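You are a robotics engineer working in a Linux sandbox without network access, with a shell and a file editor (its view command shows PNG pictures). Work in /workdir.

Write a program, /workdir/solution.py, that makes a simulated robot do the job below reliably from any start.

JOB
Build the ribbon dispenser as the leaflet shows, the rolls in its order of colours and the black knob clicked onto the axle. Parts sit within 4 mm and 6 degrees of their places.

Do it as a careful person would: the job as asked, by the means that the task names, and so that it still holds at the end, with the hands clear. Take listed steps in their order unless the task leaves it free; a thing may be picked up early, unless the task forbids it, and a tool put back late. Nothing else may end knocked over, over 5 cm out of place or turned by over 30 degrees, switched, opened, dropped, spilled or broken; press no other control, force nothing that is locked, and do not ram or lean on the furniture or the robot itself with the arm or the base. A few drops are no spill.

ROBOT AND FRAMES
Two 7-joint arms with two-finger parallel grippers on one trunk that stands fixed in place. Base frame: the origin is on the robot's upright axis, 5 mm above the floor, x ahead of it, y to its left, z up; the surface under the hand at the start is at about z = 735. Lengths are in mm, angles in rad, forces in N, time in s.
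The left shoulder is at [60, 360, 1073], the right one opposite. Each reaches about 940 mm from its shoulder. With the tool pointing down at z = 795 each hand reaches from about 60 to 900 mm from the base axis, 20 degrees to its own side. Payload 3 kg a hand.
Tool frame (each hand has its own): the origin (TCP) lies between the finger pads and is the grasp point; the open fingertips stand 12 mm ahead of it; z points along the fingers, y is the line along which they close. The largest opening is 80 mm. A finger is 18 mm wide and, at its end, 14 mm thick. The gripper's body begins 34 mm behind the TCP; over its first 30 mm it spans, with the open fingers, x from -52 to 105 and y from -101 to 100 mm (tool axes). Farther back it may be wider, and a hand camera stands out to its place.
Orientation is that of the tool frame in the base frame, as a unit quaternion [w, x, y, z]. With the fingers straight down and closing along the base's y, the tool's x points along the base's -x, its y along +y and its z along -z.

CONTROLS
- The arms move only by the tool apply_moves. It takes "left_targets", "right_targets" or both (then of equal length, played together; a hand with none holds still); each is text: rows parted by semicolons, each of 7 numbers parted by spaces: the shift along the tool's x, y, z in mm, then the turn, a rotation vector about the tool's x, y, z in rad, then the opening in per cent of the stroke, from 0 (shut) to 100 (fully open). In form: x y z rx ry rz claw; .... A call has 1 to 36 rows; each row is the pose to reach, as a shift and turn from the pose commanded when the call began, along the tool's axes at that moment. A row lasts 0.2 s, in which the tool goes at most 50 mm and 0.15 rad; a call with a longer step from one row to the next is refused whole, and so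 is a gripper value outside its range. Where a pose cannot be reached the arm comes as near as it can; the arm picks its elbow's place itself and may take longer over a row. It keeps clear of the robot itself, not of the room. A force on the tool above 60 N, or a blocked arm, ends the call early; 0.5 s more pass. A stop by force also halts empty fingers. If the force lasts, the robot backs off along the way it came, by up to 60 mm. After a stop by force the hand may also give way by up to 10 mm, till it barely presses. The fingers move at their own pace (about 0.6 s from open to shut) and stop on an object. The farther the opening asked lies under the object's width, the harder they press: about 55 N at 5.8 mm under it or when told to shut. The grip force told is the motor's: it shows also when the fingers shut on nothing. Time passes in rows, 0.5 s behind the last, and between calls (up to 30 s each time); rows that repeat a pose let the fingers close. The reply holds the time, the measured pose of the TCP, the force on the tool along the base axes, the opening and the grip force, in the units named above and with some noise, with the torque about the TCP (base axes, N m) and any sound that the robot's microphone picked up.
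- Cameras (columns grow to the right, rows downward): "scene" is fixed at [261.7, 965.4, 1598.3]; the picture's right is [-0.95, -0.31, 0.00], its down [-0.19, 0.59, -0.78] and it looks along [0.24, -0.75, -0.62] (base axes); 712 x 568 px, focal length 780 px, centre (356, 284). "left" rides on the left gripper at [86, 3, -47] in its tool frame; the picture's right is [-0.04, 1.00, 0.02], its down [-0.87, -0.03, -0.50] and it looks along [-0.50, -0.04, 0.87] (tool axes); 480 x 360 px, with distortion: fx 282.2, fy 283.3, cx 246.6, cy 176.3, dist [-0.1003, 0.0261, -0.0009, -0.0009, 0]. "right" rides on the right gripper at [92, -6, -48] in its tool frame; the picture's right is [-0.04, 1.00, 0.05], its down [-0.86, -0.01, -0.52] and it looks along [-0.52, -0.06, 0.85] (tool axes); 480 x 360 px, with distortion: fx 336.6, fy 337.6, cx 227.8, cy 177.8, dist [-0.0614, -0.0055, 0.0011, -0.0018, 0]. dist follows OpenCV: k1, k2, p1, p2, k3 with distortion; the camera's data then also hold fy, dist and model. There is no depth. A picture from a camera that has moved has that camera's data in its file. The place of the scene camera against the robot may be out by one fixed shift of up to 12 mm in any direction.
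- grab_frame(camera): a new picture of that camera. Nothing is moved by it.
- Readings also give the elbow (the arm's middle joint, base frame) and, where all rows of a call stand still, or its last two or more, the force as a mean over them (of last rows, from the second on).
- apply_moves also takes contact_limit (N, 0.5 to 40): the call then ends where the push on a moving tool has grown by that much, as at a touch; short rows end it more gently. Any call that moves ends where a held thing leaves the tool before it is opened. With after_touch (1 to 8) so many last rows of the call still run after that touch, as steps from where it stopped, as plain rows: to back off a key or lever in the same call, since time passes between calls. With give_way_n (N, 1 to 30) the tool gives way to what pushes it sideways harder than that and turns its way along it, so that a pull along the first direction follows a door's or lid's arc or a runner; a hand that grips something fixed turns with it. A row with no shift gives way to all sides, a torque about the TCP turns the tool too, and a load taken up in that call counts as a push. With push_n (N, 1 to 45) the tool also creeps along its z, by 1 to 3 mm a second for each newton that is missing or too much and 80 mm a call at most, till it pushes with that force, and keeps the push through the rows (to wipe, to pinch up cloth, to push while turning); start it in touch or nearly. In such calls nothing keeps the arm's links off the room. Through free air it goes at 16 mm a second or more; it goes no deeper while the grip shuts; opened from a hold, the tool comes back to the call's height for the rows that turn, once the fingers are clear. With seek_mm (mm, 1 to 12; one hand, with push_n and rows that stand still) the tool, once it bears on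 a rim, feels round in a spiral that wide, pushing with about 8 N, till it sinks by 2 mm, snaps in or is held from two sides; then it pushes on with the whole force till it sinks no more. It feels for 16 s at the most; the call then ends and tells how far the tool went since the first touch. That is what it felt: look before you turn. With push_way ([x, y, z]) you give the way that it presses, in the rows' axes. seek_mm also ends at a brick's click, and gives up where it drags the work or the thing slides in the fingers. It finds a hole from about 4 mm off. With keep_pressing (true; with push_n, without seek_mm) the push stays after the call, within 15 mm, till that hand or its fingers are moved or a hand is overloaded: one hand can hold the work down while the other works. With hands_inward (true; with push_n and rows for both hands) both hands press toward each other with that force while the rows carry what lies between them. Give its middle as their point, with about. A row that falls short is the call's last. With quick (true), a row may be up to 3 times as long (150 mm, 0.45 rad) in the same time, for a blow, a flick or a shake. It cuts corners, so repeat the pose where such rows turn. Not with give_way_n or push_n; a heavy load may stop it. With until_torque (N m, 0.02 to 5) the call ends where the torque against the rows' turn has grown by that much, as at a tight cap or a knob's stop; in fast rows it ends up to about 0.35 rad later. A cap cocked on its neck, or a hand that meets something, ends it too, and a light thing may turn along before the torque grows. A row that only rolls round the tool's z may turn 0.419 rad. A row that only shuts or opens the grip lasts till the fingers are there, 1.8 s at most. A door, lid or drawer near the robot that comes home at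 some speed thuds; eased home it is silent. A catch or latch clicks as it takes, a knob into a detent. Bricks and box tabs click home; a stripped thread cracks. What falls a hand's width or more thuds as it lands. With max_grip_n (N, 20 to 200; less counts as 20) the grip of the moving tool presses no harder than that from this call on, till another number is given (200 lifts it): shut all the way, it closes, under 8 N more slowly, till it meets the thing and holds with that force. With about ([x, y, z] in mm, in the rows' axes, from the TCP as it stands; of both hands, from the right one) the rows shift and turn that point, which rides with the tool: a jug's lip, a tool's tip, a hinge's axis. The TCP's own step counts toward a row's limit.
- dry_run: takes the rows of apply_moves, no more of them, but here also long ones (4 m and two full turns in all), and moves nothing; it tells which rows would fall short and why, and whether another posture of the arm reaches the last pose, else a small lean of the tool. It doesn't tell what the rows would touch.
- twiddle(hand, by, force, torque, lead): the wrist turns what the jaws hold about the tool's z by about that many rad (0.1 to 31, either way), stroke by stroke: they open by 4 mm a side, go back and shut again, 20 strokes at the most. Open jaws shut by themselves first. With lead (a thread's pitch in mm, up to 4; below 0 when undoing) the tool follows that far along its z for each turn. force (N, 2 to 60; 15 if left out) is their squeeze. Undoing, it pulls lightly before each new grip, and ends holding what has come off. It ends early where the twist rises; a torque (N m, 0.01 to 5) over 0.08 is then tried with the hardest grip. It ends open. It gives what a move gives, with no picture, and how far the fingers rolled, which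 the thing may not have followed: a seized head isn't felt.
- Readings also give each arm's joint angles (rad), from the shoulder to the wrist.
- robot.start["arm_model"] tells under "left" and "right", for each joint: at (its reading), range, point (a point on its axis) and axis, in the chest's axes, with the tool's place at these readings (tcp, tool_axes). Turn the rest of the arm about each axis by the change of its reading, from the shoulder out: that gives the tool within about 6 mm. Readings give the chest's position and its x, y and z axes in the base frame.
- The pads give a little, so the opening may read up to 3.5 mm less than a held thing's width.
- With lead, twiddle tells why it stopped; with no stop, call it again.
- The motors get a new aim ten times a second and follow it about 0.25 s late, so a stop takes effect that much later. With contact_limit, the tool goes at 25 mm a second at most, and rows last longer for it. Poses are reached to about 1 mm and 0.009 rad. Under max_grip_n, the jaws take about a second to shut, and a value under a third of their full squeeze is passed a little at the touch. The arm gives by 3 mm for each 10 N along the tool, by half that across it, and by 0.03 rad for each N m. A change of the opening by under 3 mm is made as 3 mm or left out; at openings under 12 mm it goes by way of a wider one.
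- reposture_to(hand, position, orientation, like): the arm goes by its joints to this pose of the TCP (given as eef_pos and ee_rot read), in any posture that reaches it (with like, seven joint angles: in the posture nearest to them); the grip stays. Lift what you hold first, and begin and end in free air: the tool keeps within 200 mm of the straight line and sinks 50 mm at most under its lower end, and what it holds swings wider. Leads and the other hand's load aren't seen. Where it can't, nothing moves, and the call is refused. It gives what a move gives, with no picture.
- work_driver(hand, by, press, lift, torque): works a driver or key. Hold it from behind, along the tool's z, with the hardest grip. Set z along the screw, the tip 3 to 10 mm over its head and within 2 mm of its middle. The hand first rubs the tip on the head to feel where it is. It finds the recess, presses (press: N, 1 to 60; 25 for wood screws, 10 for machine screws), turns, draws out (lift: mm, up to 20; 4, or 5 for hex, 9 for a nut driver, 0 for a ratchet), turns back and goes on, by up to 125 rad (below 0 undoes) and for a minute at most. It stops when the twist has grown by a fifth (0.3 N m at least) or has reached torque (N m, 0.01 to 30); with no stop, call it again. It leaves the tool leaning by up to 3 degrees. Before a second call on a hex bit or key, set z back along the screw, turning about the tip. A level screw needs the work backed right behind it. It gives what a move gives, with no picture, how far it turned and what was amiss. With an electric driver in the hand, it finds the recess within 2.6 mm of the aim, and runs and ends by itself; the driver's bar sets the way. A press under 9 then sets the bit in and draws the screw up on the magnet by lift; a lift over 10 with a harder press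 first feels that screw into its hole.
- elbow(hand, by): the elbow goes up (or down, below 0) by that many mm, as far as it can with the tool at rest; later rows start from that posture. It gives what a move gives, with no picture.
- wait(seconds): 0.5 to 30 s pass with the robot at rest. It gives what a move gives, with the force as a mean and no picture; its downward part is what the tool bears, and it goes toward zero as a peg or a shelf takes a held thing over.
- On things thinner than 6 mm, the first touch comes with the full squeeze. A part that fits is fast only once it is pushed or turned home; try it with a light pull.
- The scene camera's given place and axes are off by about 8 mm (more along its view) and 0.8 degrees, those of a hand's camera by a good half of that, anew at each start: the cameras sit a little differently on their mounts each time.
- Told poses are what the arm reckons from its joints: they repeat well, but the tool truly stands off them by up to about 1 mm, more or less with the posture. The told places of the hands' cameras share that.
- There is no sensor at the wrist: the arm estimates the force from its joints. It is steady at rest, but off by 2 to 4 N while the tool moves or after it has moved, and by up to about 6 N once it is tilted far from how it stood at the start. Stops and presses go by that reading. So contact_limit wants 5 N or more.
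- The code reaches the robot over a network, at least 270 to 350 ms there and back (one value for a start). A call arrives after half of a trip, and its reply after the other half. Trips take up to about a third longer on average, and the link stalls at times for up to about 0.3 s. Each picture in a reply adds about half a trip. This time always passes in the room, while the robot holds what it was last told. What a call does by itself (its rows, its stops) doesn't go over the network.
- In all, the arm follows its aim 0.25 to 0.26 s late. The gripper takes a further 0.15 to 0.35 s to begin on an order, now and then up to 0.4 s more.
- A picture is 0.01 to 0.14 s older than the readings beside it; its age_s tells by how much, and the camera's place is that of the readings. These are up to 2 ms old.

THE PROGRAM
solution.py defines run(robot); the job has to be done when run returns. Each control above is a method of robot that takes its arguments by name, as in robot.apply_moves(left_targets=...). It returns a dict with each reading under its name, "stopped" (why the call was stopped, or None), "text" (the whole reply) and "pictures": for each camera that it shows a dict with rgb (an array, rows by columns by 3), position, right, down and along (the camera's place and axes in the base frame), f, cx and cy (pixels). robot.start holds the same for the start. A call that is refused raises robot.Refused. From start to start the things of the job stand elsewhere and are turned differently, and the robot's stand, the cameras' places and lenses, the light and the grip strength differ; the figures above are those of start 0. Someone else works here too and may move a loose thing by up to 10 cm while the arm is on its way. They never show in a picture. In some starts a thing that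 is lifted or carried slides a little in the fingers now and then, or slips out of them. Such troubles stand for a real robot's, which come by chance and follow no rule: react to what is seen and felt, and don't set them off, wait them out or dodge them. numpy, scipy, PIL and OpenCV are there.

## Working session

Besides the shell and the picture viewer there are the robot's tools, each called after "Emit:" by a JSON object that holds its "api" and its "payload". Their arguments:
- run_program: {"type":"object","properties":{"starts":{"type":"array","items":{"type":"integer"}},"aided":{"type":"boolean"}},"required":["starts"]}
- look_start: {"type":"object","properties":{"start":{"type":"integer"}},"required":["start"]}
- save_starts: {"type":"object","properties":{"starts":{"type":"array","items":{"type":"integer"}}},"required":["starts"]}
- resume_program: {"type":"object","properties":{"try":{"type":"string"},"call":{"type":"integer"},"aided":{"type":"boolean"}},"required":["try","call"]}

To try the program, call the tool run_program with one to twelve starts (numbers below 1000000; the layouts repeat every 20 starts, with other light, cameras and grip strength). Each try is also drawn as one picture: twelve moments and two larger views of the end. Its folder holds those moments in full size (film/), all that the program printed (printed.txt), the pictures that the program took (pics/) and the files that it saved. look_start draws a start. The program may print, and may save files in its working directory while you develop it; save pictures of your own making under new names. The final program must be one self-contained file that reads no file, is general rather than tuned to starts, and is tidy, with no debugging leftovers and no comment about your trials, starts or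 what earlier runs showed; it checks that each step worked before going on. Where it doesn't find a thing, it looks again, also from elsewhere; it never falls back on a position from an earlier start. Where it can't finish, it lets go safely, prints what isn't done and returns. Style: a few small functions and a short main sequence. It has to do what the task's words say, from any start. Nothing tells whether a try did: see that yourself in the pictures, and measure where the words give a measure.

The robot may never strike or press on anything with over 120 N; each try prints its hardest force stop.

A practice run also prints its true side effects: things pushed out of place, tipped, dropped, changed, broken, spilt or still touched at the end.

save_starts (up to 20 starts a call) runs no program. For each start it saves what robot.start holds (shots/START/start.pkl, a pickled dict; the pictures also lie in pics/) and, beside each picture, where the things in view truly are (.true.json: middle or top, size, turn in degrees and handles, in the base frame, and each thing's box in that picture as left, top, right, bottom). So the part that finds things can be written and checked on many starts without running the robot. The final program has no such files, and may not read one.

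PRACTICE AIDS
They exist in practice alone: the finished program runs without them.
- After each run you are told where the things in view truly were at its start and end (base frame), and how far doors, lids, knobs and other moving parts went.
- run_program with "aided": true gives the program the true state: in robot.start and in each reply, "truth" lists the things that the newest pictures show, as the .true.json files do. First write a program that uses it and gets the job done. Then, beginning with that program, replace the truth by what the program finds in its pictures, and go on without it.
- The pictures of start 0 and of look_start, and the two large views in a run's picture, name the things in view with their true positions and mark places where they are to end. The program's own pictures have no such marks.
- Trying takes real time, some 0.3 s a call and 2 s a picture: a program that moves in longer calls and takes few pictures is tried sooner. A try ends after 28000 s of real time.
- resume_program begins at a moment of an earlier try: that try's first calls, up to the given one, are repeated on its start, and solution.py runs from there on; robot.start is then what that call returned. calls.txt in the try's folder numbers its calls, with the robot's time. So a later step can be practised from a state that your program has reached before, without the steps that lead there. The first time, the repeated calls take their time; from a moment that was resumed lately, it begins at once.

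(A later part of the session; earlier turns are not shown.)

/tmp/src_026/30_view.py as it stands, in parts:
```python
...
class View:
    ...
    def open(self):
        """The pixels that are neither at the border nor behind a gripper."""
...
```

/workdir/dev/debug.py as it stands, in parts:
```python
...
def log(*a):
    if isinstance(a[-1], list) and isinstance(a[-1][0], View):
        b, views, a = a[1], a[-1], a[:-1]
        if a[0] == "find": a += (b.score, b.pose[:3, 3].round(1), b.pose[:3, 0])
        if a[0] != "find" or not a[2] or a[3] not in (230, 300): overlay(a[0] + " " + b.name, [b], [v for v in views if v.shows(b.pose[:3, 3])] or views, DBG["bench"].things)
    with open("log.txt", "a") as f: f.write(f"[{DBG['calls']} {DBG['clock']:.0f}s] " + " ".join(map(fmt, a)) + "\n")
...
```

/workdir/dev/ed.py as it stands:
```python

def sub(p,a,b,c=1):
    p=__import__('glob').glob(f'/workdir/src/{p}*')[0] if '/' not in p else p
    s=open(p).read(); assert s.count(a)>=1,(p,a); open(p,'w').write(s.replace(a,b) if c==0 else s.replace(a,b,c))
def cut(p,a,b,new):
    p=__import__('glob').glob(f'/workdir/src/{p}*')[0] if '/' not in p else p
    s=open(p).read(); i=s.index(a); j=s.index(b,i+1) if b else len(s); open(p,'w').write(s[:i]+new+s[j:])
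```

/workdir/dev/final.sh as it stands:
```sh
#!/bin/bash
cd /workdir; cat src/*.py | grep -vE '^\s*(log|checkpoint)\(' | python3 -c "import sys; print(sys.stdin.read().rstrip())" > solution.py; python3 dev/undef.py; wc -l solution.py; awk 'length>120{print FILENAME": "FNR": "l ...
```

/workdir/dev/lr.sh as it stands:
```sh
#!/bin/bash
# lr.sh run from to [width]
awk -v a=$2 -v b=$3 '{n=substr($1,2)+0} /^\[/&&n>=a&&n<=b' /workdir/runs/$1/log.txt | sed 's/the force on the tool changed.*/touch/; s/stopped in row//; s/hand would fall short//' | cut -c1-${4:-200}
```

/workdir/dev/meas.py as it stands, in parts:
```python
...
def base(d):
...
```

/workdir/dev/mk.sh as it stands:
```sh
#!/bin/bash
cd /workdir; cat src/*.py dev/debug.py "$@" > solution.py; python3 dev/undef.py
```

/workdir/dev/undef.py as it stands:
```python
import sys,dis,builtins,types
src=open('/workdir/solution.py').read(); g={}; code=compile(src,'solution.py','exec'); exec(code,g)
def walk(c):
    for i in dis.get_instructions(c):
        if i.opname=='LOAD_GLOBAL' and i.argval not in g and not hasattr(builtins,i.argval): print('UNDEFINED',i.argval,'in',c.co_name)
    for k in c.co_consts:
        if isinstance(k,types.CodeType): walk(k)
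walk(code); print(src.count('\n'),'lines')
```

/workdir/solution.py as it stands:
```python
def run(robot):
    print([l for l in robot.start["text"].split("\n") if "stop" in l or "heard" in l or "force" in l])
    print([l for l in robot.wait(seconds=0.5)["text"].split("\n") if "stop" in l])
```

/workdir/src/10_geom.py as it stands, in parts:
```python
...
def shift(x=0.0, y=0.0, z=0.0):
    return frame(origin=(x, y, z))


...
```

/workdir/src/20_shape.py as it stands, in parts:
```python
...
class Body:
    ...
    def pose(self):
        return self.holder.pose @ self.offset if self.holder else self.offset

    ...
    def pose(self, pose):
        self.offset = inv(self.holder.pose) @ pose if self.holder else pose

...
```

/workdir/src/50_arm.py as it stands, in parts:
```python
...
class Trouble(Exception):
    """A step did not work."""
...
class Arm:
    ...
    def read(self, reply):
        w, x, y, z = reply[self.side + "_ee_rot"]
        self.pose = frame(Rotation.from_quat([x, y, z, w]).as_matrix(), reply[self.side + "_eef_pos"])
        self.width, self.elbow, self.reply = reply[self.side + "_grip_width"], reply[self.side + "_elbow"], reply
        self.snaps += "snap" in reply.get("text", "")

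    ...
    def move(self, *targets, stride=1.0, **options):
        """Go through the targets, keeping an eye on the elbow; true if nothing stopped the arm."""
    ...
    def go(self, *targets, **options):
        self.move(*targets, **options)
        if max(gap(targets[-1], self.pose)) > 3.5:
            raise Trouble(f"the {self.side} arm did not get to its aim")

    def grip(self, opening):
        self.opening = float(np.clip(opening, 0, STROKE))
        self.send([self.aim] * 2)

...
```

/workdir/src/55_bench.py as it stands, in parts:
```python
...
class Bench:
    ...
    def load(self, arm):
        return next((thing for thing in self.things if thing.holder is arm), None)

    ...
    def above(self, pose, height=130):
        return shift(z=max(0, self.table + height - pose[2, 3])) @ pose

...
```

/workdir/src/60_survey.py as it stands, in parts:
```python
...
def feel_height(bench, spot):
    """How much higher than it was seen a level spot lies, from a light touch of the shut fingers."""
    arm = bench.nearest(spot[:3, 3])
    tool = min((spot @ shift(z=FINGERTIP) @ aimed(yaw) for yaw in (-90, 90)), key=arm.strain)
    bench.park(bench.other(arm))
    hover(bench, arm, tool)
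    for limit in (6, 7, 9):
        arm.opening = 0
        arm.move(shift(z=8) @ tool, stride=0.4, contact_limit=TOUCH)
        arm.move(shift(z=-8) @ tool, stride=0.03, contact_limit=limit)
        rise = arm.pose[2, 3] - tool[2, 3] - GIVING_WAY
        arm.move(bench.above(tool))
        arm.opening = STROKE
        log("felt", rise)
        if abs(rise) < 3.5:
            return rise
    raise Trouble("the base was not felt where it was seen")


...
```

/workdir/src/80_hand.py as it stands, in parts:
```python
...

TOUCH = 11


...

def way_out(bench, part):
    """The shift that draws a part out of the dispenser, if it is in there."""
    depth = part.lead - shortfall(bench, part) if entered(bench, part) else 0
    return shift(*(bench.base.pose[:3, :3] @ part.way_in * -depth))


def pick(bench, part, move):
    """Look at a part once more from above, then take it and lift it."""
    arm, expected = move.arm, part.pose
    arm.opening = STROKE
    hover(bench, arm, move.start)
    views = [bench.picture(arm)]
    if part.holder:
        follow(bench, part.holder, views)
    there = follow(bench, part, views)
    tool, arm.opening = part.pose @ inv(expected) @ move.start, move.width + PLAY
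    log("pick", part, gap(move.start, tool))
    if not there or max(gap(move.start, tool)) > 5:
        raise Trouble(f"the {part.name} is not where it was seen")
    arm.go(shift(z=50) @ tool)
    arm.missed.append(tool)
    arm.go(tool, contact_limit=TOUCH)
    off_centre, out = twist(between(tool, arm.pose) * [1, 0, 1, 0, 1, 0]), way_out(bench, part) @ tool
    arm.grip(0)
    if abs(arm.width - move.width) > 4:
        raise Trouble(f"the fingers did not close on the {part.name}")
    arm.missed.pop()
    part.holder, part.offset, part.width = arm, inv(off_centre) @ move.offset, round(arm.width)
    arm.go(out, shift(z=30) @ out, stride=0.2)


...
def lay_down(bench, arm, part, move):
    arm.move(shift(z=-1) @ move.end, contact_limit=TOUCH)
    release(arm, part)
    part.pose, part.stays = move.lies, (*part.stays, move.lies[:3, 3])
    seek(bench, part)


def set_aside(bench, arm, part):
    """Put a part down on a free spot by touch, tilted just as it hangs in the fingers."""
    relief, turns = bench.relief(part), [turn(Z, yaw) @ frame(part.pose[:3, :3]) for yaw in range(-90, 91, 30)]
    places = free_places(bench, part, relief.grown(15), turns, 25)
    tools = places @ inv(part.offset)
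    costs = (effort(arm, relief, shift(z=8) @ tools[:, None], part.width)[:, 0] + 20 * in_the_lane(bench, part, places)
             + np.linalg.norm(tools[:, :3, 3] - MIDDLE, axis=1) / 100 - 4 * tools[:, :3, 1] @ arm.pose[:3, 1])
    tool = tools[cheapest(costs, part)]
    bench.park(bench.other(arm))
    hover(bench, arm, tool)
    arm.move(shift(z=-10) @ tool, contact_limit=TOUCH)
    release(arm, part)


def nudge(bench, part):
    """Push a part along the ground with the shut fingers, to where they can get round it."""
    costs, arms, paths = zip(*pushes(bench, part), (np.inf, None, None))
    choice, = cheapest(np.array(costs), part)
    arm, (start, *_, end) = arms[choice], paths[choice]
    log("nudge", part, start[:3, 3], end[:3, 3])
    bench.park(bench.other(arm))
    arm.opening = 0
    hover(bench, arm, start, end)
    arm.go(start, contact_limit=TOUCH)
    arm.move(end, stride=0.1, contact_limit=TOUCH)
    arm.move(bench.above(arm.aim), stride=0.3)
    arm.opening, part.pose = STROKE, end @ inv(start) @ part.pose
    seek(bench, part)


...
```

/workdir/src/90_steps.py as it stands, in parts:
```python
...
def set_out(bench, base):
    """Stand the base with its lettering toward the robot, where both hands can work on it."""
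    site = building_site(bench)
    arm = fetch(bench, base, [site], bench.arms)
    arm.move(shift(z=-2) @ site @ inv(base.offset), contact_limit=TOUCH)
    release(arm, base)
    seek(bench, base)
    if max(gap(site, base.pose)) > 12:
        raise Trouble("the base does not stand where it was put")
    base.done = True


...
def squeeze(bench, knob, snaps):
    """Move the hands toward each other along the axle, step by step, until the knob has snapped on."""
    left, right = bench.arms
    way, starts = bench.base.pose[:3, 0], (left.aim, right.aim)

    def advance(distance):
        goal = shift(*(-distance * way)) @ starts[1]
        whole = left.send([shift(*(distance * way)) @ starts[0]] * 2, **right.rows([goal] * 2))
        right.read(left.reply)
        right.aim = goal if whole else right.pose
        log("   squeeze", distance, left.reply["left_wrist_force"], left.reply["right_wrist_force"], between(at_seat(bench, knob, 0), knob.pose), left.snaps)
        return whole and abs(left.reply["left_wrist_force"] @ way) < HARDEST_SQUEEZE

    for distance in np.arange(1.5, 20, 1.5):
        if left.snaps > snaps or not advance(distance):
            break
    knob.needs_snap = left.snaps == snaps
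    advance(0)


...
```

Emit:
{"api": "resume_program", "payload": {"try": "027_start108", "call": 461}}

```text
start 108: the program ran to its end; ended at 970 s after 1 calls; force stops 0; side effects: ribbon axle is still touched; picture: runs/031_start108/film.png
truly, at the start (base frame, mm): ribbon dispenser base middle [658.0, 66.0, 762.0], turned -150.0 degrees; ribbon roll middle [694.0, 290.0, 779.0], turned -35.0 degrees; ribbon roll middle [600.0, 385.0, 779.0], turned -16.0 degrees; ribbon roll middle [684.0, 241.0, 779.0], turned 109.0 degrees; ribbon roll middle [590.0, 336.0, 779.0], turned -16.0 degrees; ribbon roll middle [581.0, 287.0, 779.0], turned -18.0 degrees; ribbon roll middle [704.0, 339.0, 779.0], turned 171.0 degrees; wooden cheek middle [750.0, -119.0, 793.0], turned 103.0 degrees; wooden cheek middle [775.0, -170.0, 793.0], turned 106.0 degrees; steel axle middle [681.0, -188.0, 760.0], turned 39.0 degrees; wooden rail middle [547.0, -265.0, 760.0], turned 90.0 degrees; black end knob middle [625.0, -223.0, 761.0], turned 167.0 degrees; parts board middle [640.0, 314.0, 760.0], turned -101.0 degrees; parts board middle [681.0, -184.0, 757.0], turned -77.0 degrees
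truly, at the end (base frame, mm): ribbon dispenser base middle [613.0, 48.0, 762.0], turned -75.0 degrees; ribbon roll middle [605.0, 110.0, 783.0], turned -96.0 degrees; ribbon roll middle [611.0, 86.0, 783.0], turned -165.0 degrees; ribbon roll middle [618.0, 61.0, 783.0], turned 138.0 degrees; ribbon roll middle [624.0, 37.0, 783.0], turned 15.0 degrees; ribbon roll middle [630.0, 14.0, 783.0], turned -165.0 degrees; ribbon roll middle [637.0, -11.0, 783.0], turned -165.0 degrees; wooden cheek middle [642.0, -30.0, 797.0], turned 105.0 degrees; wooden cheek middle [600.0, 129.0, 797.0], turned 105.0 degrees; steel axle middle [681.0, -188.0, 760.0], turned 40.0 degrees; wooden rail middle [546.0, -265.0, 760.0], turned 90.0 degrees; black end knob middle [625.0, -223.0, 761.0], turned 167.0 degrees; parts board middle [681.0, -184.0, 757.0], turned -77.0 degrees; leaflet middle [967.0, 22.0, 880.0], turned -90.0 degrees; parts board middle [639.0, 314.0, 760.0], turned -101.0 degrees
['left_wrist_force: [1.3, -0.9, 1.0]', 'left_mean force: [1.37, -0.91, 0.96]', 'left_gripper_force: 0.1', 'right_wrist_force: [-1.6, -2.4, 1.5]', 'right_mean force: [-1.65, -2.22, 1.54]', 'right_gripper_force: 54.1']
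[]
```

Emit:
{"api": "resume_program", "payload": {"try": "027_start108", "call": 577}}

```text
start 108: the program ran to its end; ended at 1210 s after 1 calls; force stops 0; side effects: ribbon knob is still touched; picture: runs/032_start108/film.png
truly, at the start (base frame, mm): ribbon dispenser base middle [658.0, 66.0, 762.0], turned -150.0 degrees; ribbon roll middle [694.0, 290.0, 779.0], turned -35.0 degrees; ribbon roll middle [600.0, 385.0, 779.0], turned -16.0 degrees; ribbon roll middle [684.0, 241.0, 779.0], turned 109.0 degrees; ribbon roll middle [590.0, 336.0, 779.0], turned -16.0 degrees; ribbon roll middle [581.0, 287.0, 779.0], turned -18.0 degrees; ribbon roll middle [704.0, 339.0, 779.0], turned 171.0 degrees; wooden cheek middle [750.0, -119.0, 793.0], turned 103.0 degrees; wooden cheek middle [775.0, -170.0, 793.0], turned 106.0 degrees; steel axle middle [681.0, -188.0, 760.0], turned 39.0 degrees; wooden rail middle [547.0, -265.0, 760.0], turned 90.0 degrees; black end knob middle [625.0, -223.0, 761.0], turned 167.0 degrees; parts board middle [640.0, 314.0, 760.0], turned -101.0 degrees; parts board middle [681.0, -184.0, 757.0], turned -77.0 degrees
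truly, at the end (base frame, mm): ribbon dispenser base middle [613.0, 50.0, 762.0], turned -75.0 degrees; ribbon roll middle [604.0, 112.0, 783.0], turned -165.0 degrees; ribbon roll middle [611.0, 88.0, 783.0], turned -166.0 degrees; ribbon roll middle [617.0, 63.0, 783.0], turned -165.0 degrees; ribbon roll middle [624.0, 39.0, 783.0], turned 15.0 degrees; ribbon roll middle [630.0, 16.0, 783.0], turned -165.0 degrees; ribbon roll middle [636.0, -9.0, 783.0], turned -165.0 degrees; wooden cheek middle [641.0, -27.0, 797.0], turned 105.0 degrees; wooden cheek middle [599.0, 131.0, 797.0], turned 105.0 degrees; steel axle middle [619.0, 51.0, 782.0], turned -165.0 degrees; wooden rail middle [546.0, -265.0, 760.0], turned 90.0 degrees; black end knob middle [625.0, -223.0, 761.0], turned 167.0 degrees; parts board middle [681.0, -184.0, 757.0], turned -77.0 degrees; leaflet middle [967.0, 22.0, 880.0], turned -90.0 degrees; parts board middle [639.0, 314.0, 760.0], turned -101.0 degrees
['left_wrist_force: [1.2, -0.3, -0.2]', 'left_mean force: [1.12, -0.26, -0.17]', 'left_gripper_force: 0.1', 'right_wrist_force: [-1.5, 0.0, 1.0]', 'right_mean force: [-1.78, 0.07, 0.71]', 'right_gripper_force: 54.1']
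[]
```

```bash
cd /workdir; dev/lr.sh 028_start108 462 618 210 | grep -vE "follow|find "
```

```text
[464 984s] plan axle w8 r(673,-183,768 y-39 l2 d563 r-99)>r(637,-380,765 y30 l-0 d500 r-13) via
[468 998s] pick axle s0.56 e[ 0.4 -0.9  0.4] (0.94 0.08)
[475 1012s] grip axle s0.97 e[0.6 0.2 0.5] [ 0.  -0.  -0.  -0.   0.1 -0. ] 1 6.30
[490 1037s] plan axle w21 r(564,-421,763 y30 l-23 d389 r9)>r(649,-55,787 y-255 l-25 d572 r52)
[494 1044s] pick axle s0.80 e[-0.  -1.2  0.7] (0.46 0.38)
[496 1050s]    ELBOW apply_moves 141.87 [277.1, -472.1, 1289.9] [562.2, -419.3, 762.3] [-0.682, 0.627, 0.641]
[497 1052s]    ELBOW apply_moves 141.87 [277.1, -472.1, 1289.9] [562.3, -419.4, 762.3] [-0.682, 0.627, 0.641]
[503 1061s] grip axle s0.29 e[-0.2 -1.7  0.9] [ 0.  0. -0. -0. -0. -0.] 1 20.00
[511 1082s] grip2 axle s0.89 e[ 0.2 -0.1  0.8] [-1.5  0.7  0.9 -0.  -0.  -0.5]
[520 1102s] sight base s0.92 e[0.4 0.2 0.5] [ 0.1 -0.1 -0.  -0.   0.   0.1]
[520 1102s] grip axle s0.82 e[-0.4  0.2  1.7] [-0.   0.2 -0.2 -0.  -0.1 -0.1] 3 20.00
[524 1112s]    at [196.4  -1.   -0.7   0.   -0.1   0.4]
[527 1115s] in [171.3   1.1   0.2  -0.   -0.1   0.3] base s0.86 e[0.2 0.3 0.5]
[530 1130s]    at [30.   0.2  0.4  0.1  0.   0.4]
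[533 1133s] in [14.   1.2  0.8  0.1  0.   0.4] base s0.85 e[-0.2  0.5  0.5]
[539 1149s] backed [0.74 0.51 0.33]
[552 1172s] check axle s0.41 e[ 0.1 -1.2  0.9] 0.84 [ 0.2  0.  -0.1  0.   0.1  0.1] [0.96, 0.85, 0.53, 0.51, 0.55, 0.33]
[555 1182s] checkpoint
[570 1206s]    hole -1.00 -1.00 0.99
[570 1206s] plan knob w21 r(625,-223,770 y-57 l48 d584 r-96)>r(664,-197,768 y-30 l-25 d503 r-109) via
[577 1222s] pick knob s0.90 e[ 0.5 -0.9  2. ] (0.87 0.00)
[586 1238s] grip knob s0.90 e[-1.2  0.2  2.1] 20.00
[603 1271s]    hole 1.00 0.72 0.02
[603 1271s] plan knob w21 l(664,-198,769 y-27 l-25 d675 r69)>l(594,152,788 y-75 l-25 d455 r-30)
[611 1288s] pick knob s0.89 e[-0.  -0.1  1.3] (0.90 0.57)
[618 1301s] grip knob s0.89 e[ 0.3  0.9 -0.5] 20.00
```

Emit:
{"api": "resume_program", "payload": {"try": "027_start108", "call": 611}}

```text
start 108: the program ran to its end; ended at 1276 s after 1 calls; force stops 1, the hardest at 60 N; side effects: ribbon knob is still touched; picture: runs/033_start108/film.png
truly, at the start (base frame, mm): ribbon dispenser base middle [658.0, 66.0, 762.0], turned -150.0 degrees; ribbon roll middle [694.0, 290.0, 779.0], turned -35.0 degrees; ribbon roll middle [600.0, 385.0, 779.0], turned -16.0 degrees; ribbon roll middle [684.0, 241.0, 779.0], turned 109.0 degrees; ribbon roll middle [590.0, 336.0, 779.0], turned -16.0 degrees; ribbon roll middle [581.0, 287.0, 779.0], turned -18.0 degrees; ribbon roll middle [704.0, 339.0, 779.0], turned 171.0 degrees; wooden cheek middle [750.0, -119.0, 793.0], turned 103.0 degrees; wooden cheek middle [775.0, -170.0, 793.0], turned 106.0 degrees; steel axle middle [681.0, -188.0, 760.0], turned 39.0 degrees; wooden rail middle [547.0, -265.0, 760.0], turned 90.0 degrees; black end knob middle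 [625.0, -223.0, 761.0], turned 167.0 degrees; parts board middle [640.0, 314.0, 760.0], turned -101.0 degrees; parts board middle [681.0, -184.0, 757.0], turned -77.0 degrees
truly, at the end (base frame, mm): ribbon dispenser base middle [613.0, 50.0, 762.0], turned -75.0 degrees; ribbon roll middle [604.0, 112.0, 783.0], turned -165.0 degrees; ribbon roll middle [611.0, 88.0, 783.0], turned -166.0 degrees; ribbon roll middle [617.0, 63.0, 783.0], turned -165.0 degrees; ribbon roll middle [624.0, 39.0, 783.0], turned 15.0 degrees; ribbon roll middle [630.0, 16.0, 783.0], turned -165.0 degrees; ribbon roll middle [636.0, -9.0, 783.0], turned -165.0 degrees; wooden cheek middle [641.0, -27.0, 797.0], turned 105.0 degrees; wooden cheek middle [599.0, 131.0, 797.0], turned 105.0 degrees; steel axle middle [619.0, 51.0, 782.0], turned -165.0 degrees; wooden rail middle [547.0, -265.0, 760.0], turned 90.0 degrees; parts board middle [682.0, -184.0, 757.0], turned -77.0 degrees; leaflet middle [967.0, 22.0, 880.0], turned -90.0 degrees
['left_wrist_force: [2.2, -2.0, 1.6]', 'left_mean force: [2.19, -1.91, 1.58]', 'left_gripper_force: 53.7', 'right_wrist_force: [0.1, -0.1, -2.0]', 'right_mean force: [0.18, -0.15, -2.06]', 'right_gripper_force: 0.0', 'stops so far: 1, the hardest at 60 N']
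['stops so far: 1, the hardest at 60 N']
```

```bash
cd /workdir; awk '$1>=577&&$1<=630{printf "%s:%s:%.1f ", $1, substr($4,1,1), $2-p} {p=$2}' runs/027_start108/calls.txt; echo; awk '$1>=580&&$1<=633{printf "%s:%s:%.1f ", $1, substr($4,1,1), $2-p} {p=$2}' runs/028_start108/calls.txt
```

```text
577:a:1.7 578:a:1.9 579:d:0.4 580:a:2.3 581:a:2.7 582:a:1.6 583:g:0.4 584:a:5.9 585:a:1.7 586:a:1.6 587:d:0.5 588:a:2.7 589:g:0.4 590:d:0.7 591:a:3.1 592:g:0.4 593:d:0.7 594:a:3.0 595:a:1.1 596:g:0.4 597:d:5.0 598:a:2.7 599:a:1.5 600:g:0.4 601:a:2.5 602:a:2.2 603:a:2.5 604:a:1.7 605:r:2.3 606:d:0.5 607:a:4.5 608:g:0.4 609:a:2.6 610:a:2.9 611:a:1.5 612:a:1.8 613:d:0.4 614:a:3.5 615:g:0.4 616:a:4.8 617:g:0.4 618:d:0.6 619:a:2.3 620:a:2.8 621:a:1.5 622:g:0.4 623:d:2.3 624:a:5.0 625:a:4.5 626:a:1.9 627:a:1.1 628:a:2.7 629:g:0.5 630:g:0.6 
580:a:1.5 581:a:1.9 582:d:0.3 583:a:2.3 584:a:3.0 585:a:1.3 586:g:0.5 587:a:5.5 588:a:2.0 589:a:1.6 590:d:0.5 591:a:2.7 592:g:0.4 593:d:0.6 594:a:3.2 595:g:0.5 596:d:0.6 597:a:3.1 598:a:1.1 599:g:0.4 600:d:5.6 601:a:2.7 602:a:1.5 603:g:0.4 604:a:2.7 605:a:2.3 606:a:2.6 607:a:1.7 608:r:2.1 609:d:0.5 610:a:4.7 611:g:0.4 612:a:2.6 613:a:2.9 614:a:1.7 615:a:1.9 616:d:0.4 617:a:3.6 618:g:0.4 619:a:4.7 620:g:0.4 621:d:0.7 622:a:2.3 623:a:2.3 624:a:1.6 625:g:0.5 626:d:2.5 627:a:4.1 628:a:4.7 629:a:1.9 630:a:1.1 631:a:2.8 632:g:0.5 633:g:0.5 
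```

Emit:
{"api": "resume_program", "payload": {"try": "027_start108", "call": 585}}

```text
start 108: the program ran to its end; ended at 1227 s after 1 calls; force stops 1, the hardest at 60 N; side effects: the hand isn't clear of ribbon knob; picture: runs/034_start108/film.png
truly, at the start (base frame, mm): ribbon dispenser base middle [658.0, 66.0, 762.0], turned -150.0 degrees; ribbon roll middle [694.0, 290.0, 779.0], turned -35.0 degrees; ribbon roll middle [600.0, 385.0, 779.0], turned -16.0 degrees; ribbon roll middle [684.0, 241.0, 779.0], turned 109.0 degrees; ribbon roll middle [590.0, 336.0, 779.0], turned -16.0 degrees; ribbon roll middle [581.0, 287.0, 779.0], turned -18.0 degrees; ribbon roll middle [704.0, 339.0, 779.0], turned 171.0 degrees; wooden cheek middle [750.0, -119.0, 793.0], turned 103.0 degrees; wooden cheek middle [775.0, -170.0, 793.0], turned 106.0 degrees; steel axle middle [681.0, -188.0, 760.0], turned 39.0 degrees; wooden rail middle [547.0, -265.0, 760.0], turned 90.0 degrees; black end knob middle [625.0, -223.0, 761.0], turned 167.0 degrees; parts board middle [640.0, 314.0, 760.0], turned -101.0 degrees; parts board middle [681.0, -184.0, 757.0], turned -77.0 degrees
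truly, at the end (base frame, mm): ribbon dispenser base middle [613.0, 50.0, 762.0], turned -75.0 degrees; ribbon roll middle [604.0, 112.0, 783.0], turned -165.0 degrees; ribbon roll middle [611.0, 88.0, 783.0], turned -166.0 degrees; ribbon roll middle [617.0, 63.0, 783.0], turned -165.0 degrees; ribbon roll middle [624.0, 39.0, 783.0], turned 15.0 degrees; ribbon roll middle [630.0, 16.0, 783.0], turned -165.0 degrees; ribbon roll middle [636.0, -9.0, 783.0], turned -165.0 degrees; wooden cheek middle [641.0, -27.0, 797.0], turned 105.0 degrees; wooden cheek middle [599.0, 131.0, 797.0], turned 105.0 degrees; steel axle middle [619.0, 51.0, 782.0], turned -165.0 degrees; wooden rail middle [547.0, -265.0, 760.0], turned 90.0 degrees; black end knob middle [668.0, -198.0, 763.0], turned -120.0 degrees; parts board middle [682.0, -184.0, 757.0], turned -77.0 degrees; leaflet middle [967.0, 22.0, 880.0], turned -90.0 degrees; parts board middle [639.0, 314.0, 760.0], turned -101.0 degrees
['left_wrist_force: [1.8, -0.5, -0.4]', 'left_mean force: [1.73, -0.52, -0.39]', 'left_gripper_force: 0.1', 'right_wrist_force: [-0.6, -1.9, 0.5]', 'right_mean force: [-0.8, -1.81, 0.35]', 'right_gripper_force: 0.0', 'stops so far: 1, the hardest at 60 N']
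['stops so far: 1, the hardest at 60 N']
```

```bash
cd /workdir; python3 - <<'EOF'
import glob,cv2,numpy as np,json
L=[l.split() for l in open('/workdir/runs/027_start108/calls.txt')]
G=[int(l[0]) for l in L if l[3]=='grab_frame']
fs=sorted(f for f in glob.glob('/workdir/runs/027_start108/pics/*.png') if 'scene' not in f and '/000_' not in f)
print(len(G),len(fs))
ims=[]
for g,f in zip(G,fs):
    if 570<=g<=615:
        j=json.load(open(f[:-4]+'.json')); print(g,f[-13:],j['position'],j['along'])
        im=cv2.resize(cv2.imread(f)[::-1,::-1],(360,270)); cv2.putText(im,str(g),(5,20),0,.6,(0,0,255),2); ims.append(im)
ims=(ims+[ims[0]*0]*8)[:8]
cv2.imwrite('/tmp/s3.png',np.vstack([np.hstack(ims[i:i+4]) for i in range(0,8,4)]))
EOF
```

```text
169 169
574 629_right.png [617.7, -204.4, 977.4] [-0.0405, 0.2057, -0.9778]
583 638_right.png [577.1, -145.2, 887.3] [0.7813, -0.3963, -0.4822]
589 644_right.png [600.5, -140.3, 929.7] [0.4467, -0.3836, -0.8083]
592 647_right.png [583.8, -230.0, 928.9] [0.5562, 0.194, -0.8081]
596 651_right.png [677.0, -291.8, 929.7] [-0.044, 0.5864, -0.8088]
600 656_right.png [803.3, -267.0, 911.3] [-0.6988, 0.3479, -0.625]
608 /664_left.png [576.9, -150.9, 881.5] [0.713, -0.4362, -0.5491]
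615 /671_left.png [562.5, 262.8, 881.7] [0.1785, -0.8185, -0.5461]
```

View /tmp/s3.png

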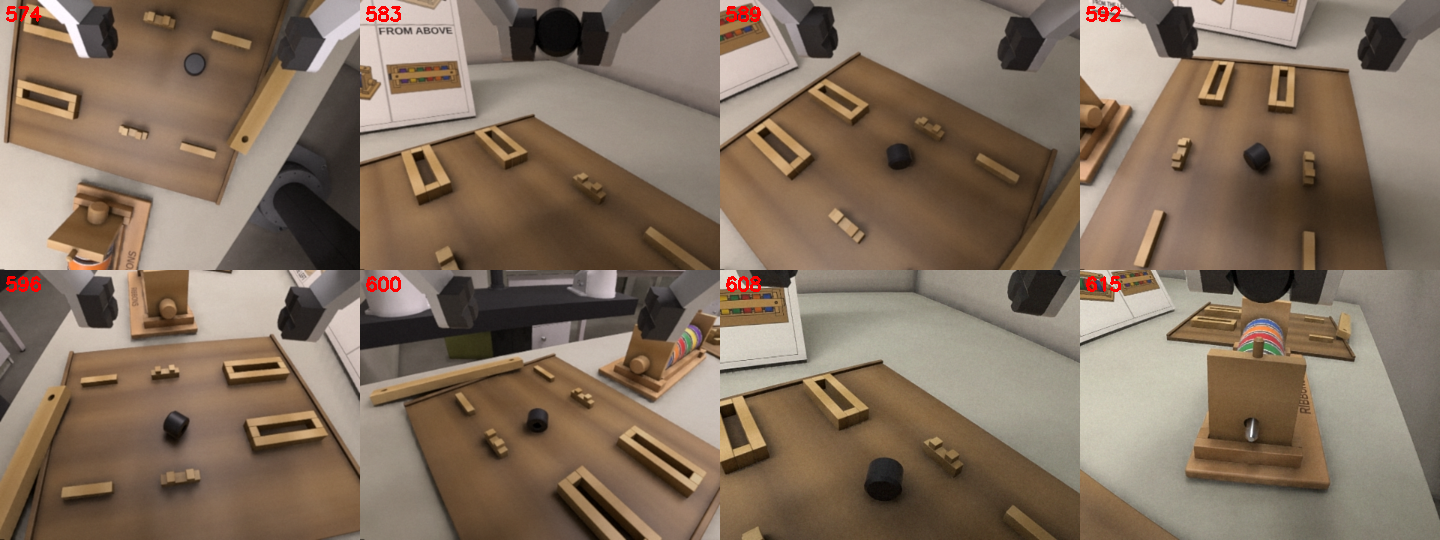

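Emit:
{"api": "resume_program", "payload": {"try": "027_start108", "call": 584}}

```text
start 108: the program ran to its end; ended at 1226 s after 1 calls; force stops 1, the hardest at 60 N; side effects: ribbon knob is still touched; picture: runs/035_start108/film.png
truly, at the start (base frame, mm): ribbon dispenser base middle [658.0, 66.0, 762.0], turned -150.0 degrees; ribbon roll middle [694.0, 290.0, 779.0], turned -35.0 degrees; ribbon roll middle [600.0, 385.0, 779.0], turned -16.0 degrees; ribbon roll middle [684.0, 241.0, 779.0], turned 109.0 degrees; ribbon roll middle [590.0, 336.0, 779.0], turned -16.0 degrees; ribbon roll middle [581.0, 287.0, 779.0], turned -18.0 degrees; ribbon roll middle [704.0, 339.0, 779.0], turned 171.0 degrees; wooden cheek middle [750.0, -119.0, 793.0], turned 103.0 degrees; wooden cheek middle [775.0, -170.0, 793.0], turned 106.0 degrees; steel axle middle [681.0, -188.0, 760.0], turned 39.0 degrees; wooden rail middle [547.0, -265.0, 760.0], turned 90.0 degrees; black end knob middle [625.0, -223.0, 761.0], turned 167.0 degrees; parts board middle [640.0, 314.0, 760.0], turned -101.0 degrees; parts board middle [681.0, -184.0, 757.0], turned -77.0 degrees
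truly, at the end (base frame, mm): ribbon dispenser base middle [613.0, 50.0, 762.0], turned -75.0 degrees; ribbon roll middle [604.0, 112.0, 783.0], turned -165.0 degrees; ribbon roll middle [611.0, 88.0, 783.0], turned -166.0 degrees; ribbon roll middle [617.0, 63.0, 783.0], turned -165.0 degrees; ribbon roll middle [624.0, 39.0, 783.0], turned 15.0 degrees; ribbon roll middle [630.0, 16.0, 783.0], turned -165.0 degrees; ribbon roll middle [636.0, -9.0, 783.0], turned -165.0 degrees; wooden cheek middle [641.0, -27.0, 797.0], turned 105.0 degrees; wooden cheek middle [599.0, 131.0, 797.0], turned 105.0 degrees; steel axle middle [619.0, 51.0, 782.0], turned -165.0 degrees; wooden rail middle [547.0, -265.0, 760.0], turned 90.0 degrees; black end knob middle [671.0, -199.0, 766.0], turned -132.0 degrees; parts board middle [682.0, -184.0, 757.0], turned -77.0 degrees; leaflet middle [967.0, 22.0, 880.0], turned -90.0 degrees; parts board middle [639.0, 314.0, 760.0], turned -101.0 degrees
['left_wrist_force: [1.8, -0.5, -0.4]', 'left_gripper_force: 0.1', 'right_wrist_force: [-0.7, -1.7, 0.4]', 'right_gripper_force: 54.2', 'stops so far: 1, the hardest at 60 N', 'stopped in row 3 (right hand): the force on the tool passed its limit at 60 N (the readings are from after the stop); the commanded pose is now the measured one']
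['stops so far: 1, the hardest at 60 N']
```

```bash
cd /workdir; python3 - <<'EOF'
exec(open('/workdir/dev/ed.py').read())
sub('80','TOUCH = 11\n','TOUCH, CREEP = 11, 0.04\n')
sub('80','''def way_out(bench, part):''','''def lower(arm, pose, further=0):
    """Go down to a pose or a little further, slowly over the last stretch; a touch ends it."""
    if arm.move(shift(z=8) @ pose, contact_limit=TOUCH):
        arm.move(shift(z=-further) @ pose, stride=CREEP, contact_limit=TOUCH)


def way_out(bench, part):''')
sub('80','''    arm.go(tool, contact_limit=TOUCH)
''','''    lower(arm, tool)
    arm.verify(tool)
''')
sub('80','arm.move(shift(z=-1) @ move.end, contact_limit=TOUCH)','lower(arm, move.end, 1)')
sub('80','arm.move(shift(z=-10) @ tool, contact_limit=TOUCH)','lower(arm, tool, 10)')
sub('80','''    arm.go(start, contact_limit=TOUCH)
''','''    lower(arm, start)
    arm.verify(start)
''')
sub('90','arm.move(shift(z=-2) @ site @ inv(base.offset), contact_limit=TOUCH)','lower(arm, site @ inv(base.offset), 2)')
sub('50','''        self.move(*targets, **options)
        if max(gap(targets[-1], self.pose)) > 3.5:
            raise Trouble(f"the {self.side} arm did not get to its aim")
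''','''        self.move(*targets, **options)
        self.verify(targets[-1])

    def verify(self, pose):
        if max(gap(pose, self.pose)) > 3.5:
            raise Trouble(f"the {self.side} arm stopped short ({self.reply['stopped'] or 'out of reach'})")
''')
sub('90','np.arange(1.5, 20, 1.5)','np.arange(1.5, 26, 1.5)')
cut('60','''    for limit in (6, 7, 9):''','''    raise Trouble("the base was not felt''','''    rises = []
    for limit in (6, 7, 9):
        arm.opening = 0
        arm.move(shift(z=8) @ tool, stride=0.4, contact_limit=TOUCH)
        touched = not arm.move(shift(z=-8) @ tool, stride=0.03, contact_limit=limit)
        rise = arm.pose[2, 3] - tool[2, 3] - GIVING_WAY
        arm.move(bench.above(tool))
        arm.opening = STROKE
        log("felt", rise)
        if touched and (abs(rise) < 3.5 or any(abs(rise - earlier) < 0.6 for earlier in rises)):
            return rise
        rises.append(rise)
''')
EOF
dev/final.sh; dev/mk.sh; for r in 021 025 026 028; do for d in runs/${r}_start*; do echo -n "$(basename $d):$(grep felt $d/log.txt | cut -d' ' -f4 | tr '\n' ,) "; done; done; echo; grep -h "heard: snap" runs/0{21,25,26,28}_start*/log.txt | sed 's/.*l\[ *//' | awk '{printf "%.0f ", sqrt($1*$1+$2*$2)}'; echo; grep -E "\] in |TROUBLE" runs/028_start103/log.txt | cut -c1-110
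```

```text
1923 lines
1923 solution.py
2043 lines
021_start1:0.62, 021_start10:0.29, 021_start11:0.29, 021_start12:0.67, 021_start19:0.64, 021_start5:0.66, 025_start13:0.45, 025_start15:14.09, 025_start16:0.17, 025_start17:0.29, 025_start18:1.75, 025_start19:0.63, 026_start14:0.80, 026_start18:1.69, 026_start22:0.72, 026_start32:0.44, 026_start4:0.11, 026_start7:1.26, 028_start100:-1.12, 028_start103:1.02, 028_start108:0.84, 028_start109:3.55,3.55,3.75, 028_start119:-0.08, 
37 38 35 36 39 17 23 17 12 19 15 18 11 15 20 13 22 32 45 12 14 
[171 396s] in [ 0.4  0.1  1.   0.  -0.1 -0. ] base s0.88 e[0.3 0.7 1.3]
[213 487s] in [-0.9  1.4 13.3 -1.7 -0.1 -0.2] base s0.91 e[ 0.3 -0.4  1.3]
[218 500s] in [-0.5  1.  12.9 -1.7  0.3 -0.6] base s0.91 e[ 0.  -0.1  1.3]
[224 515s] in [-0.7 -0.2  0.6 -0.1 -0.2  0.1] base s0.91 e[ 0.4 -0.8  1.3]
[264 602s] in [-0.1 -0.2  1.3  0.3  0.1 -0.1] base s0.92 e[ 0.5 -0.5  1.3]
[302 685s] in [ 0.5 -0.1  0.4  0.1  0.1  0. ] base s0.88 e[ 0.2 -0.7  1.3]
[345 773s] in [ 0.2 -0.2  0.5  0.   0.2  0. ] base s0.93 e[ 0.7 -1.   1.3]
[389 867s] in [ 0.5 -0.4  0.1  0.2  0.1 -0.2] base s0.93 e[ 0.8 -1.2  1.3]
[426 948s] in [-1.  -0.2  1.   0.   0.1  0. ] base s0.82 e[ 1.2 -0.9  1.3]
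[462 1023s] in [ 0.1 -0.3  1.5  0.3 -0.2  0.1] base s0.93 e[ 1.3 -0.9  1.3]
[542 1180s] in [186.2  -1.4   1.1  -0.1  -0.3  -0.3] base s0.90 e[ 1.1 -0.   1.3]
[548 1198s] in [14.3  0.3  0.6 -0.  -0.2 -0.2] base s0.88 e[1.  0.3 1.3]
[635 1383s] in [-3.  -0.9  0.1 -0.   0.1  0.3] base s0.82 e[ 0.2 -0.7  1.3]
[688 1476s] in [-1.2 -0.3  0.9  0.  -0.1 -0. ] base s0.84 e[-0.9 -0.8  1.3]
```

Emit:
{"api": "run_program", "payload": {"starts": [121,122,125,127,130,131], "aided": true}}

```text
start 121: the program ran to its end; ended at 2059 s after 1015 calls; force stops 0; side effects: none; picture: runs/036_start121/film.png
truly, at the start (base frame, mm): ribbon dispenser base middle [622.0, -62.0, 745.0], turned -94.0 degrees; ribbon roll middle [572.0, 289.0, 762.0], turned -6.0 degrees; ribbon roll middle [673.0, 205.0, 762.0], turned -6.0 degrees; ribbon roll middle [678.0, 254.0, 762.0], turned -6.0 degrees; ribbon roll middle [567.0, 240.0, 762.0], turned -5.0 degrees; ribbon roll middle [668.0, 156.0, 762.0], turned -6.0 degrees; ribbon roll middle [563.0, 191.0, 762.0], turned -6.0 degrees; wooden cheek middle [713.0, -307.0, 776.0], turned 116.0 degrees; wooden cheek middle [749.0, -353.0, 776.0], turned 116.0 degrees; steel axle middle [639.0, -359.0, 748.0], turned -176.0 degrees; wooden rail middle [571.0, -438.0, 747.0], turned 115.0 degrees; black end knob middle [584.0, -240.0, 739.0], turned -9.0 degrees; parts board middle [618.0, 223.0, 743.0], turned -96.0 degrees; parts board middle [665.0, -363.0, 741.0], turned -64.0 degrees; leaflet middle [932.0, -33.0, 864.0], turned -85.0 degrees
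truly, at the end (base frame, mm): ribbon dispenser base middle [603.0, -37.0, 745.0], turned -90.0 degrees; ribbon roll middle [610.0, 25.0, 766.0], turned 0.0 degrees; ribbon roll middle [611.0, 0.0, 765.0], turned 0.0 degrees; ribbon roll middle [611.0, -25.0, 766.0], turned 0.0 degrees; ribbon roll middle [611.0, -50.0, 765.0], turned 0.0 degrees; ribbon roll middle [611.0, -74.0, 766.0], turned -180.0 degrees; ribbon roll middle [611.0, -99.0, 765.0], turned -180.0 degrees; wooden cheek middle [612.0, -117.0, 780.0], turned 90.0 degrees; wooden cheek middle [610.0, 44.0, 780.0], turned 90.0 degrees; steel axle middle [611.0, -38.0, 765.0], turned -179.0 degrees; wooden rail middle [611.0, -37.0, 814.0], turned 90.0 degrees; parts board middle [621.0, 223.0, 743.0], turned -95.0 degrees; parts board middle [665.0, -363.0, 741.0], turned -64.0 degrees
Trying again, as the right arm stopped short (stopped in row 1 (right hand): the held thing left the tool; the commanded pose is now the measured one).
Trying again, as the right arm stopped short (stopped in row 11 (right hand): the held thing left the tool; the commanded pose is now the measured one).
Trying again, as the right arm stopped short (stopped in row 4 (right hand): the held thing left the tool; the commanded pose is now the measured one).
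Trying again, as the rail is not home.
The ribbon dispenser is built.

start 122: the program ran to its end; ended at 1863 s after 921 calls; force stops 0; side effects: none; picture: runs/036_start122/film.png
truly, at the start (base frame, mm): ribbon dispenser base middle [712.0, 165.0, 763.0], turned 166.0 degrees; ribbon roll middle [738.0, 462.0, 781.0], turned 10.0 degrees; ribbon roll middle [750.0, 413.0, 781.0], turned -151.0 degrees; ribbon roll middle [637.0, 413.0, 781.0], turned 10.0 degrees; ribbon roll middle [648.0, 364.0, 781.0], turned 16.0 degrees; ribbon roll middle [625.0, 461.0, 781.0], turned -170.0 degrees; ribbon roll middle [761.0, 365.0, 781.0], turned -103.0 degrees; wooden cheek middle [813.0, -214.0, 795.0], turned 66.0 degrees; wooden cheek middle [782.0, -284.0, 795.0], turned 66.0 degrees; steel axle middle [699.0, -220.0, 767.0], turned 156.0 degrees; wooden rail middle [584.0, -151.0, 755.0], turned 62.0 degrees; black end knob middle [806.0, -173.0, 763.0], turned -153.0 degrees; parts board middle [691.0, 412.0, 761.0], turned -77.0 degrees; parts board middle [719.0, -225.0, 759.0], turned -114.0 degrees
truly, at the end (base frame, mm): ribbon dispenser base middle [595.0, 82.0, 763.0], turned -89.0 degrees; ribbon roll middle [602.0, 144.0, 784.0], turned 1.0 degrees; ribbon roll middle [602.0, 120.0, 784.0], turned 1.0 degrees; ribbon roll middle [603.0, 94.0, 784.0], turned -179.0 degrees; ribbon roll middle [603.0, 70.0, 784.0], turned -179.0 degrees; ribbon roll middle [603.0, 45.0, 784.0], turned 1.0 degrees; ribbon roll middle [603.0, 20.0, 784.0], turned 1.0 degrees; wooden cheek middle [602.0, 164.0, 798.0], turned 91.0 degrees; wooden cheek middle [604.0, 0.0, 798.0], turned 91.0 degrees; steel axle middle [604.0,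 81.0, 783.0], turned -180.0 degrees; wooden rail middle [603.0, 82.0, 833.0], turned 91.0 degrees; black end knob middle [603.0, 179.0, 783.0], turned -180.0 degrees; parts board middle [690.0, 412.0, 761.0], turned -77.0 degrees
Trying again, as no way was found to take the rail.
Trying again, as no way was found to take the rail.
Trying again, as no way was found to take the rail.
The ribbon dispenser is built.

start 125: the program ran to its end; ended at 1563 s after 786 calls; force stops 0; side effects: none; picture: runs/036_start125/film.png
truly, at the start (base frame, mm): ribbon dispenser base middle [599.0, 157.0, 753.0], turned -142.0 degrees; ribbon roll middle [650.0, 361.0, 770.0], turned 7.0 degrees; ribbon roll middle [532.0, 420.0, 770.0], turned 7.0 degrees; ribbon roll middle [538.0, 371.0, 770.0], turned 7.0 degrees; ribbon roll middle [637.0, 459.0, 770.0], turned 7.0 degrees; ribbon roll middle [525.0, 470.0, 770.0], turned 7.0 degrees; ribbon roll middle [644.0, 410.0, 770.0], turned 7.0 degrees; wooden cheek middle [704.0, -226.0, 784.0], turned 85.0 degrees; wooden cheek middle [723.0, -279.0, 784.0], turned 92.0 degrees; steel axle middle [615.0, -251.0, 755.0], turned -136.0 degrees; wooden rail middle [508.0, -119.0, 752.0], turned 83.0 degrees; black end knob middle [710.0, -178.0, 753.0], turned 59.0 degrees; parts board middle [641.0, -252.0, 748.0], turned -88.0 degrees; parts board middle [585.0, 415.0, 751.0], turned -83.0 degrees
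truly, at the end (base frame, mm): ribbon dispenser base middle [616.0, 14.0, 753.0], turned -90.0 degrees; ribbon roll middle [624.0, 75.0, 774.0], turned 0.0 degrees; ribbon roll middle [623.0, 50.0, 774.0], turned 0.0 degrees; ribbon roll middle [623.0, 25.0, 774.0], turned 180.0 degrees; ribbon roll middle [623.0, 0.0, 774.0], turned 0.0 degrees; ribbon roll middle [623.0, -24.0, 774.0], turned 180.0 degrees; ribbon roll middle [623.0, -49.0, 774.0], turned 0.0 degrees; wooden cheek middle [624.0, 95.0, 788.0], turned 90.0 degrees; wooden cheek middle [623.0, -68.0, 788.0], turned 90.0 degrees; steel axle middle [624.0, 12.0, 773.0], turned 180.0 degrees; wooden rail middle [624.0, 13.0, 823.0], turned 90.0 degrees; parts board middle [588.0, 415.0, 751.0], turned -83.0 degrees; parts board middle [642.0, -252.0, 748.0], turned -88.0 degrees
Trying again, as the right arm stopped short (out of reach).
The ribbon dispenser is built.

start 127: the program ran to its end; ended at 1504 s after 710 calls; force stops 0; side effects: none; picture: runs/036_start127/film.png
truly, at the start (base frame, mm): ribbon dispenser base middle [701.0, -54.0, 756.0], turned -137.0 degrees; ribbon roll middle [701.0, 293.0, 772.0], turned -150.0 degrees; ribbon roll middle [767.0, 181.0, 772.0], turned 156.0 degrees; ribbon roll middle [680.0, 249.0, 772.0], turned -166.0 degrees; ribbon roll middle [722.0, 337.0, 773.0], turned 73.0 degrees; ribbon roll middle [788.0, 225.0, 772.0], turned 160.0 degrees; ribbon roll middle [809.0, 269.0, 772.0], turned -164.0 degrees; wooden cheek middle [809.0, -302.0, 786.0], turned 86.0 degrees; wooden cheek middle [804.0, -376.0, 786.0], turned 86.0 degrees; steel axle middle [683.0, -359.0, 754.0], turned 167.0 degrees; wooden rail middle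 [602.0, -334.0, 757.0], turned -60.0 degrees; black end knob middle [771.0, -429.0, 755.0], turned 15.0 degrees; parts board middle [743.0, 260.0, 754.0], turned -115.0 degrees; parts board middle [726.0, -343.0, 751.0], turned -94.0 degrees
truly, at the end (base frame, mm): ribbon dispenser base middle [648.0, 34.0, 756.0], turned -90.0 degrees; ribbon roll middle [656.0, 95.0, 776.0], turned 0.0 degrees; ribbon roll middle [656.0, 70.0, 776.0], turned 0.0 degrees; ribbon roll middle [656.0, 46.0, 776.0], turned 180.0 degrees; ribbon roll middle [655.0, 21.0, 776.0], turned 0.0 degrees; ribbon roll middle [655.0, -3.0, 776.0], turned 180.0 degrees; ribbon roll middle [655.0, -27.0, 776.0], turned 180.0 degrees; wooden cheek middle [655.0, 114.0, 790.0], turned 90.0 degrees; wooden cheek middle [655.0, -45.0, 790.0], turned 90.0 degrees; steel axle middle [654.0, 33.0, 775.0], turned 180.0 degrees; wooden rail middle [655.0, 35.0, 824.0], turned -90.0 degrees
The ribbon dispenser is built.

start 130: the program ran to its end; ended at 1598 s after 744 calls; force stops 0; side effects: none; picture: runs/036_start130/film.png
truly, at the start (base frame, mm): ribbon dispenser base middle [675.0, -32.0, 749.0], turned 105.0 degrees; ribbon roll middle [796.0, 224.0, 766.0], turned 58.0 degrees; ribbon roll middle [789.0, 274.0, 766.0], turned 50.0 degrees; ribbon roll middle [675.0, 284.0, 766.0], turned 9.0 degrees; ribbon roll middle [682.0, 234.0, 766.0], turned 12.0 degrees; ribbon roll middle [803.0, 174.0, 766.0], turned -73.0 degrees; ribbon roll middle [689.0, 183.0, 766.0], turned 48.0 degrees; wooden cheek middle [757.0, -335.0, 780.0], turned 87.0 degrees; wooden cheek middle [753.0, -413.0, 780.0], turned 87.0 degrees; steel axle middle [651.0, -381.0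, 752.0], turned 177.0 degrees; wooden rail middle [598.0, -473.0, 750.0], turned 86.0 degrees; black end knob middle [785.0, -290.0, 748.0], turned -9.0 degrees; parts board middle [672.0, -379.0, 744.0], turned -93.0 degrees; parts board middle [737.0, 228.0, 747.0], turned -82.0 degrees
truly, at the end (base frame, mm): ribbon dispenser base middle [594.0, -53.0, 749.0], turned -100.0 degrees; ribbon roll middle [612.0, 8.0, 770.0], turned -10.0 degrees; ribbon roll middle [608.0, -17.0, 770.0], turned -10.0 degrees; ribbon roll middle [604.0, -42.0, 770.0], turned -10.0 degrees; ribbon roll middle [600.0, -66.0, 769.0], turned -10.0 degrees; ribbon roll middle [595.0, -93.0, 770.0], turned -10.0 degrees; ribbon roll middle [591.0, -118.0, 770.0], turned 170.0 degrees; wooden cheek middle [588.0, -136.0, 784.0], turned 80.0 degrees; wooden cheek middle [616.0, 28.0, 784.0], turned 80.0 degrees; steel axle middle [603.0, -56.0, 769.0], turned 171.0 degrees; wooden rail middle [602.0, -54.0, 820.0], turned 80.0 degrees; black end knob middle [619.0, 42.0, 769.0], turned -9.0 degrees; parts board middle [671.0, -379.0, 744.0], turned -93.0 degrees
Trying again, as the right arm stopped short (stopped in row 3 (right hand): the held thing left the tool; the commanded pose is now the measured one).
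The ribbon dispenser is built.

start 131: the program ran to its end; ended at 1471 s after 687 calls; force stops 0; side effects: none; picture: runs/036_start131/film.png
truly, at the start (base frame, mm): ribbon dispenser base middle [756.0, -157.0, 760.0], turned -147.0 degrees; ribbon roll middle [783.0, 93.0, 778.0], turned -22.0 degrees; ribbon roll middle [679.0, 177.0, 778.0], turned 166.0 degrees; ribbon roll middle [791.0, 193.0, 778.0], turned -7.0 degrees; ribbon roll middle [787.0, 143.0, 778.0], turned -7.0 degrees; ribbon roll middle [675.0, 127.0, 778.0], turned 5.0 degrees; ribbon roll middle [683.0, 227.0, 778.0], turned -132.0 degrees; wooden cheek middle [807.0, -415.0, 792.0], turned 99.0 degrees; wooden cheek middle [813.0, -468.0, 792.0], turned 88.0 degrees; steel axle middle [712.0, -438.0, 764.0], turned 178.0 degrees; wooden rail middle [606.0, -471.0, 763.0], turned 75.0 degrees; black end knob middle [832.0, -518.0, 760.0], turned 48.0 degrees; parts board middle [731.0, 161.0, 758.0], turned -95.0 degrees; parts board middle [732.0, -436.0, 755.0], turned -92.0 degrees
truly, at the end (base frame, mm): ribbon dispenser base middle [676.0, -75.0, 760.0], turned -110.0 degrees; ribbon roll middle [705.0, -18.0, 781.0], turned -20.0 degrees; ribbon roll middle [696.0, -42.0, 781.0], turned -20.0 degrees; ribbon roll middle [687.0, -66.0, 781.0], turned 160.0 degrees; ribbon roll middle [678.0, -90.0, 781.0], turned -20.0 degrees; ribbon roll middle [670.0, -112.0, 781.0], turned -20.0 degrees; ribbon roll middle [661.0, -137.0, 781.0], turned -20.0 degrees; wooden cheek middle [711.0, 0.0, 795.0], turned 70.0 degrees; wooden cheek middle [655.0, -155.0, 795.0], turned 70.0 degrees; steel axle middle [683.0, -79.0, 780.0], turned 160.0 degrees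; wooden rail middle [683.0, -77.0, 831.0], turned 70.0 degrees; black end knob middle [717.0, 13.0, 780.0], turned 160.0 degrees
The ribbon dispenser is built.
```

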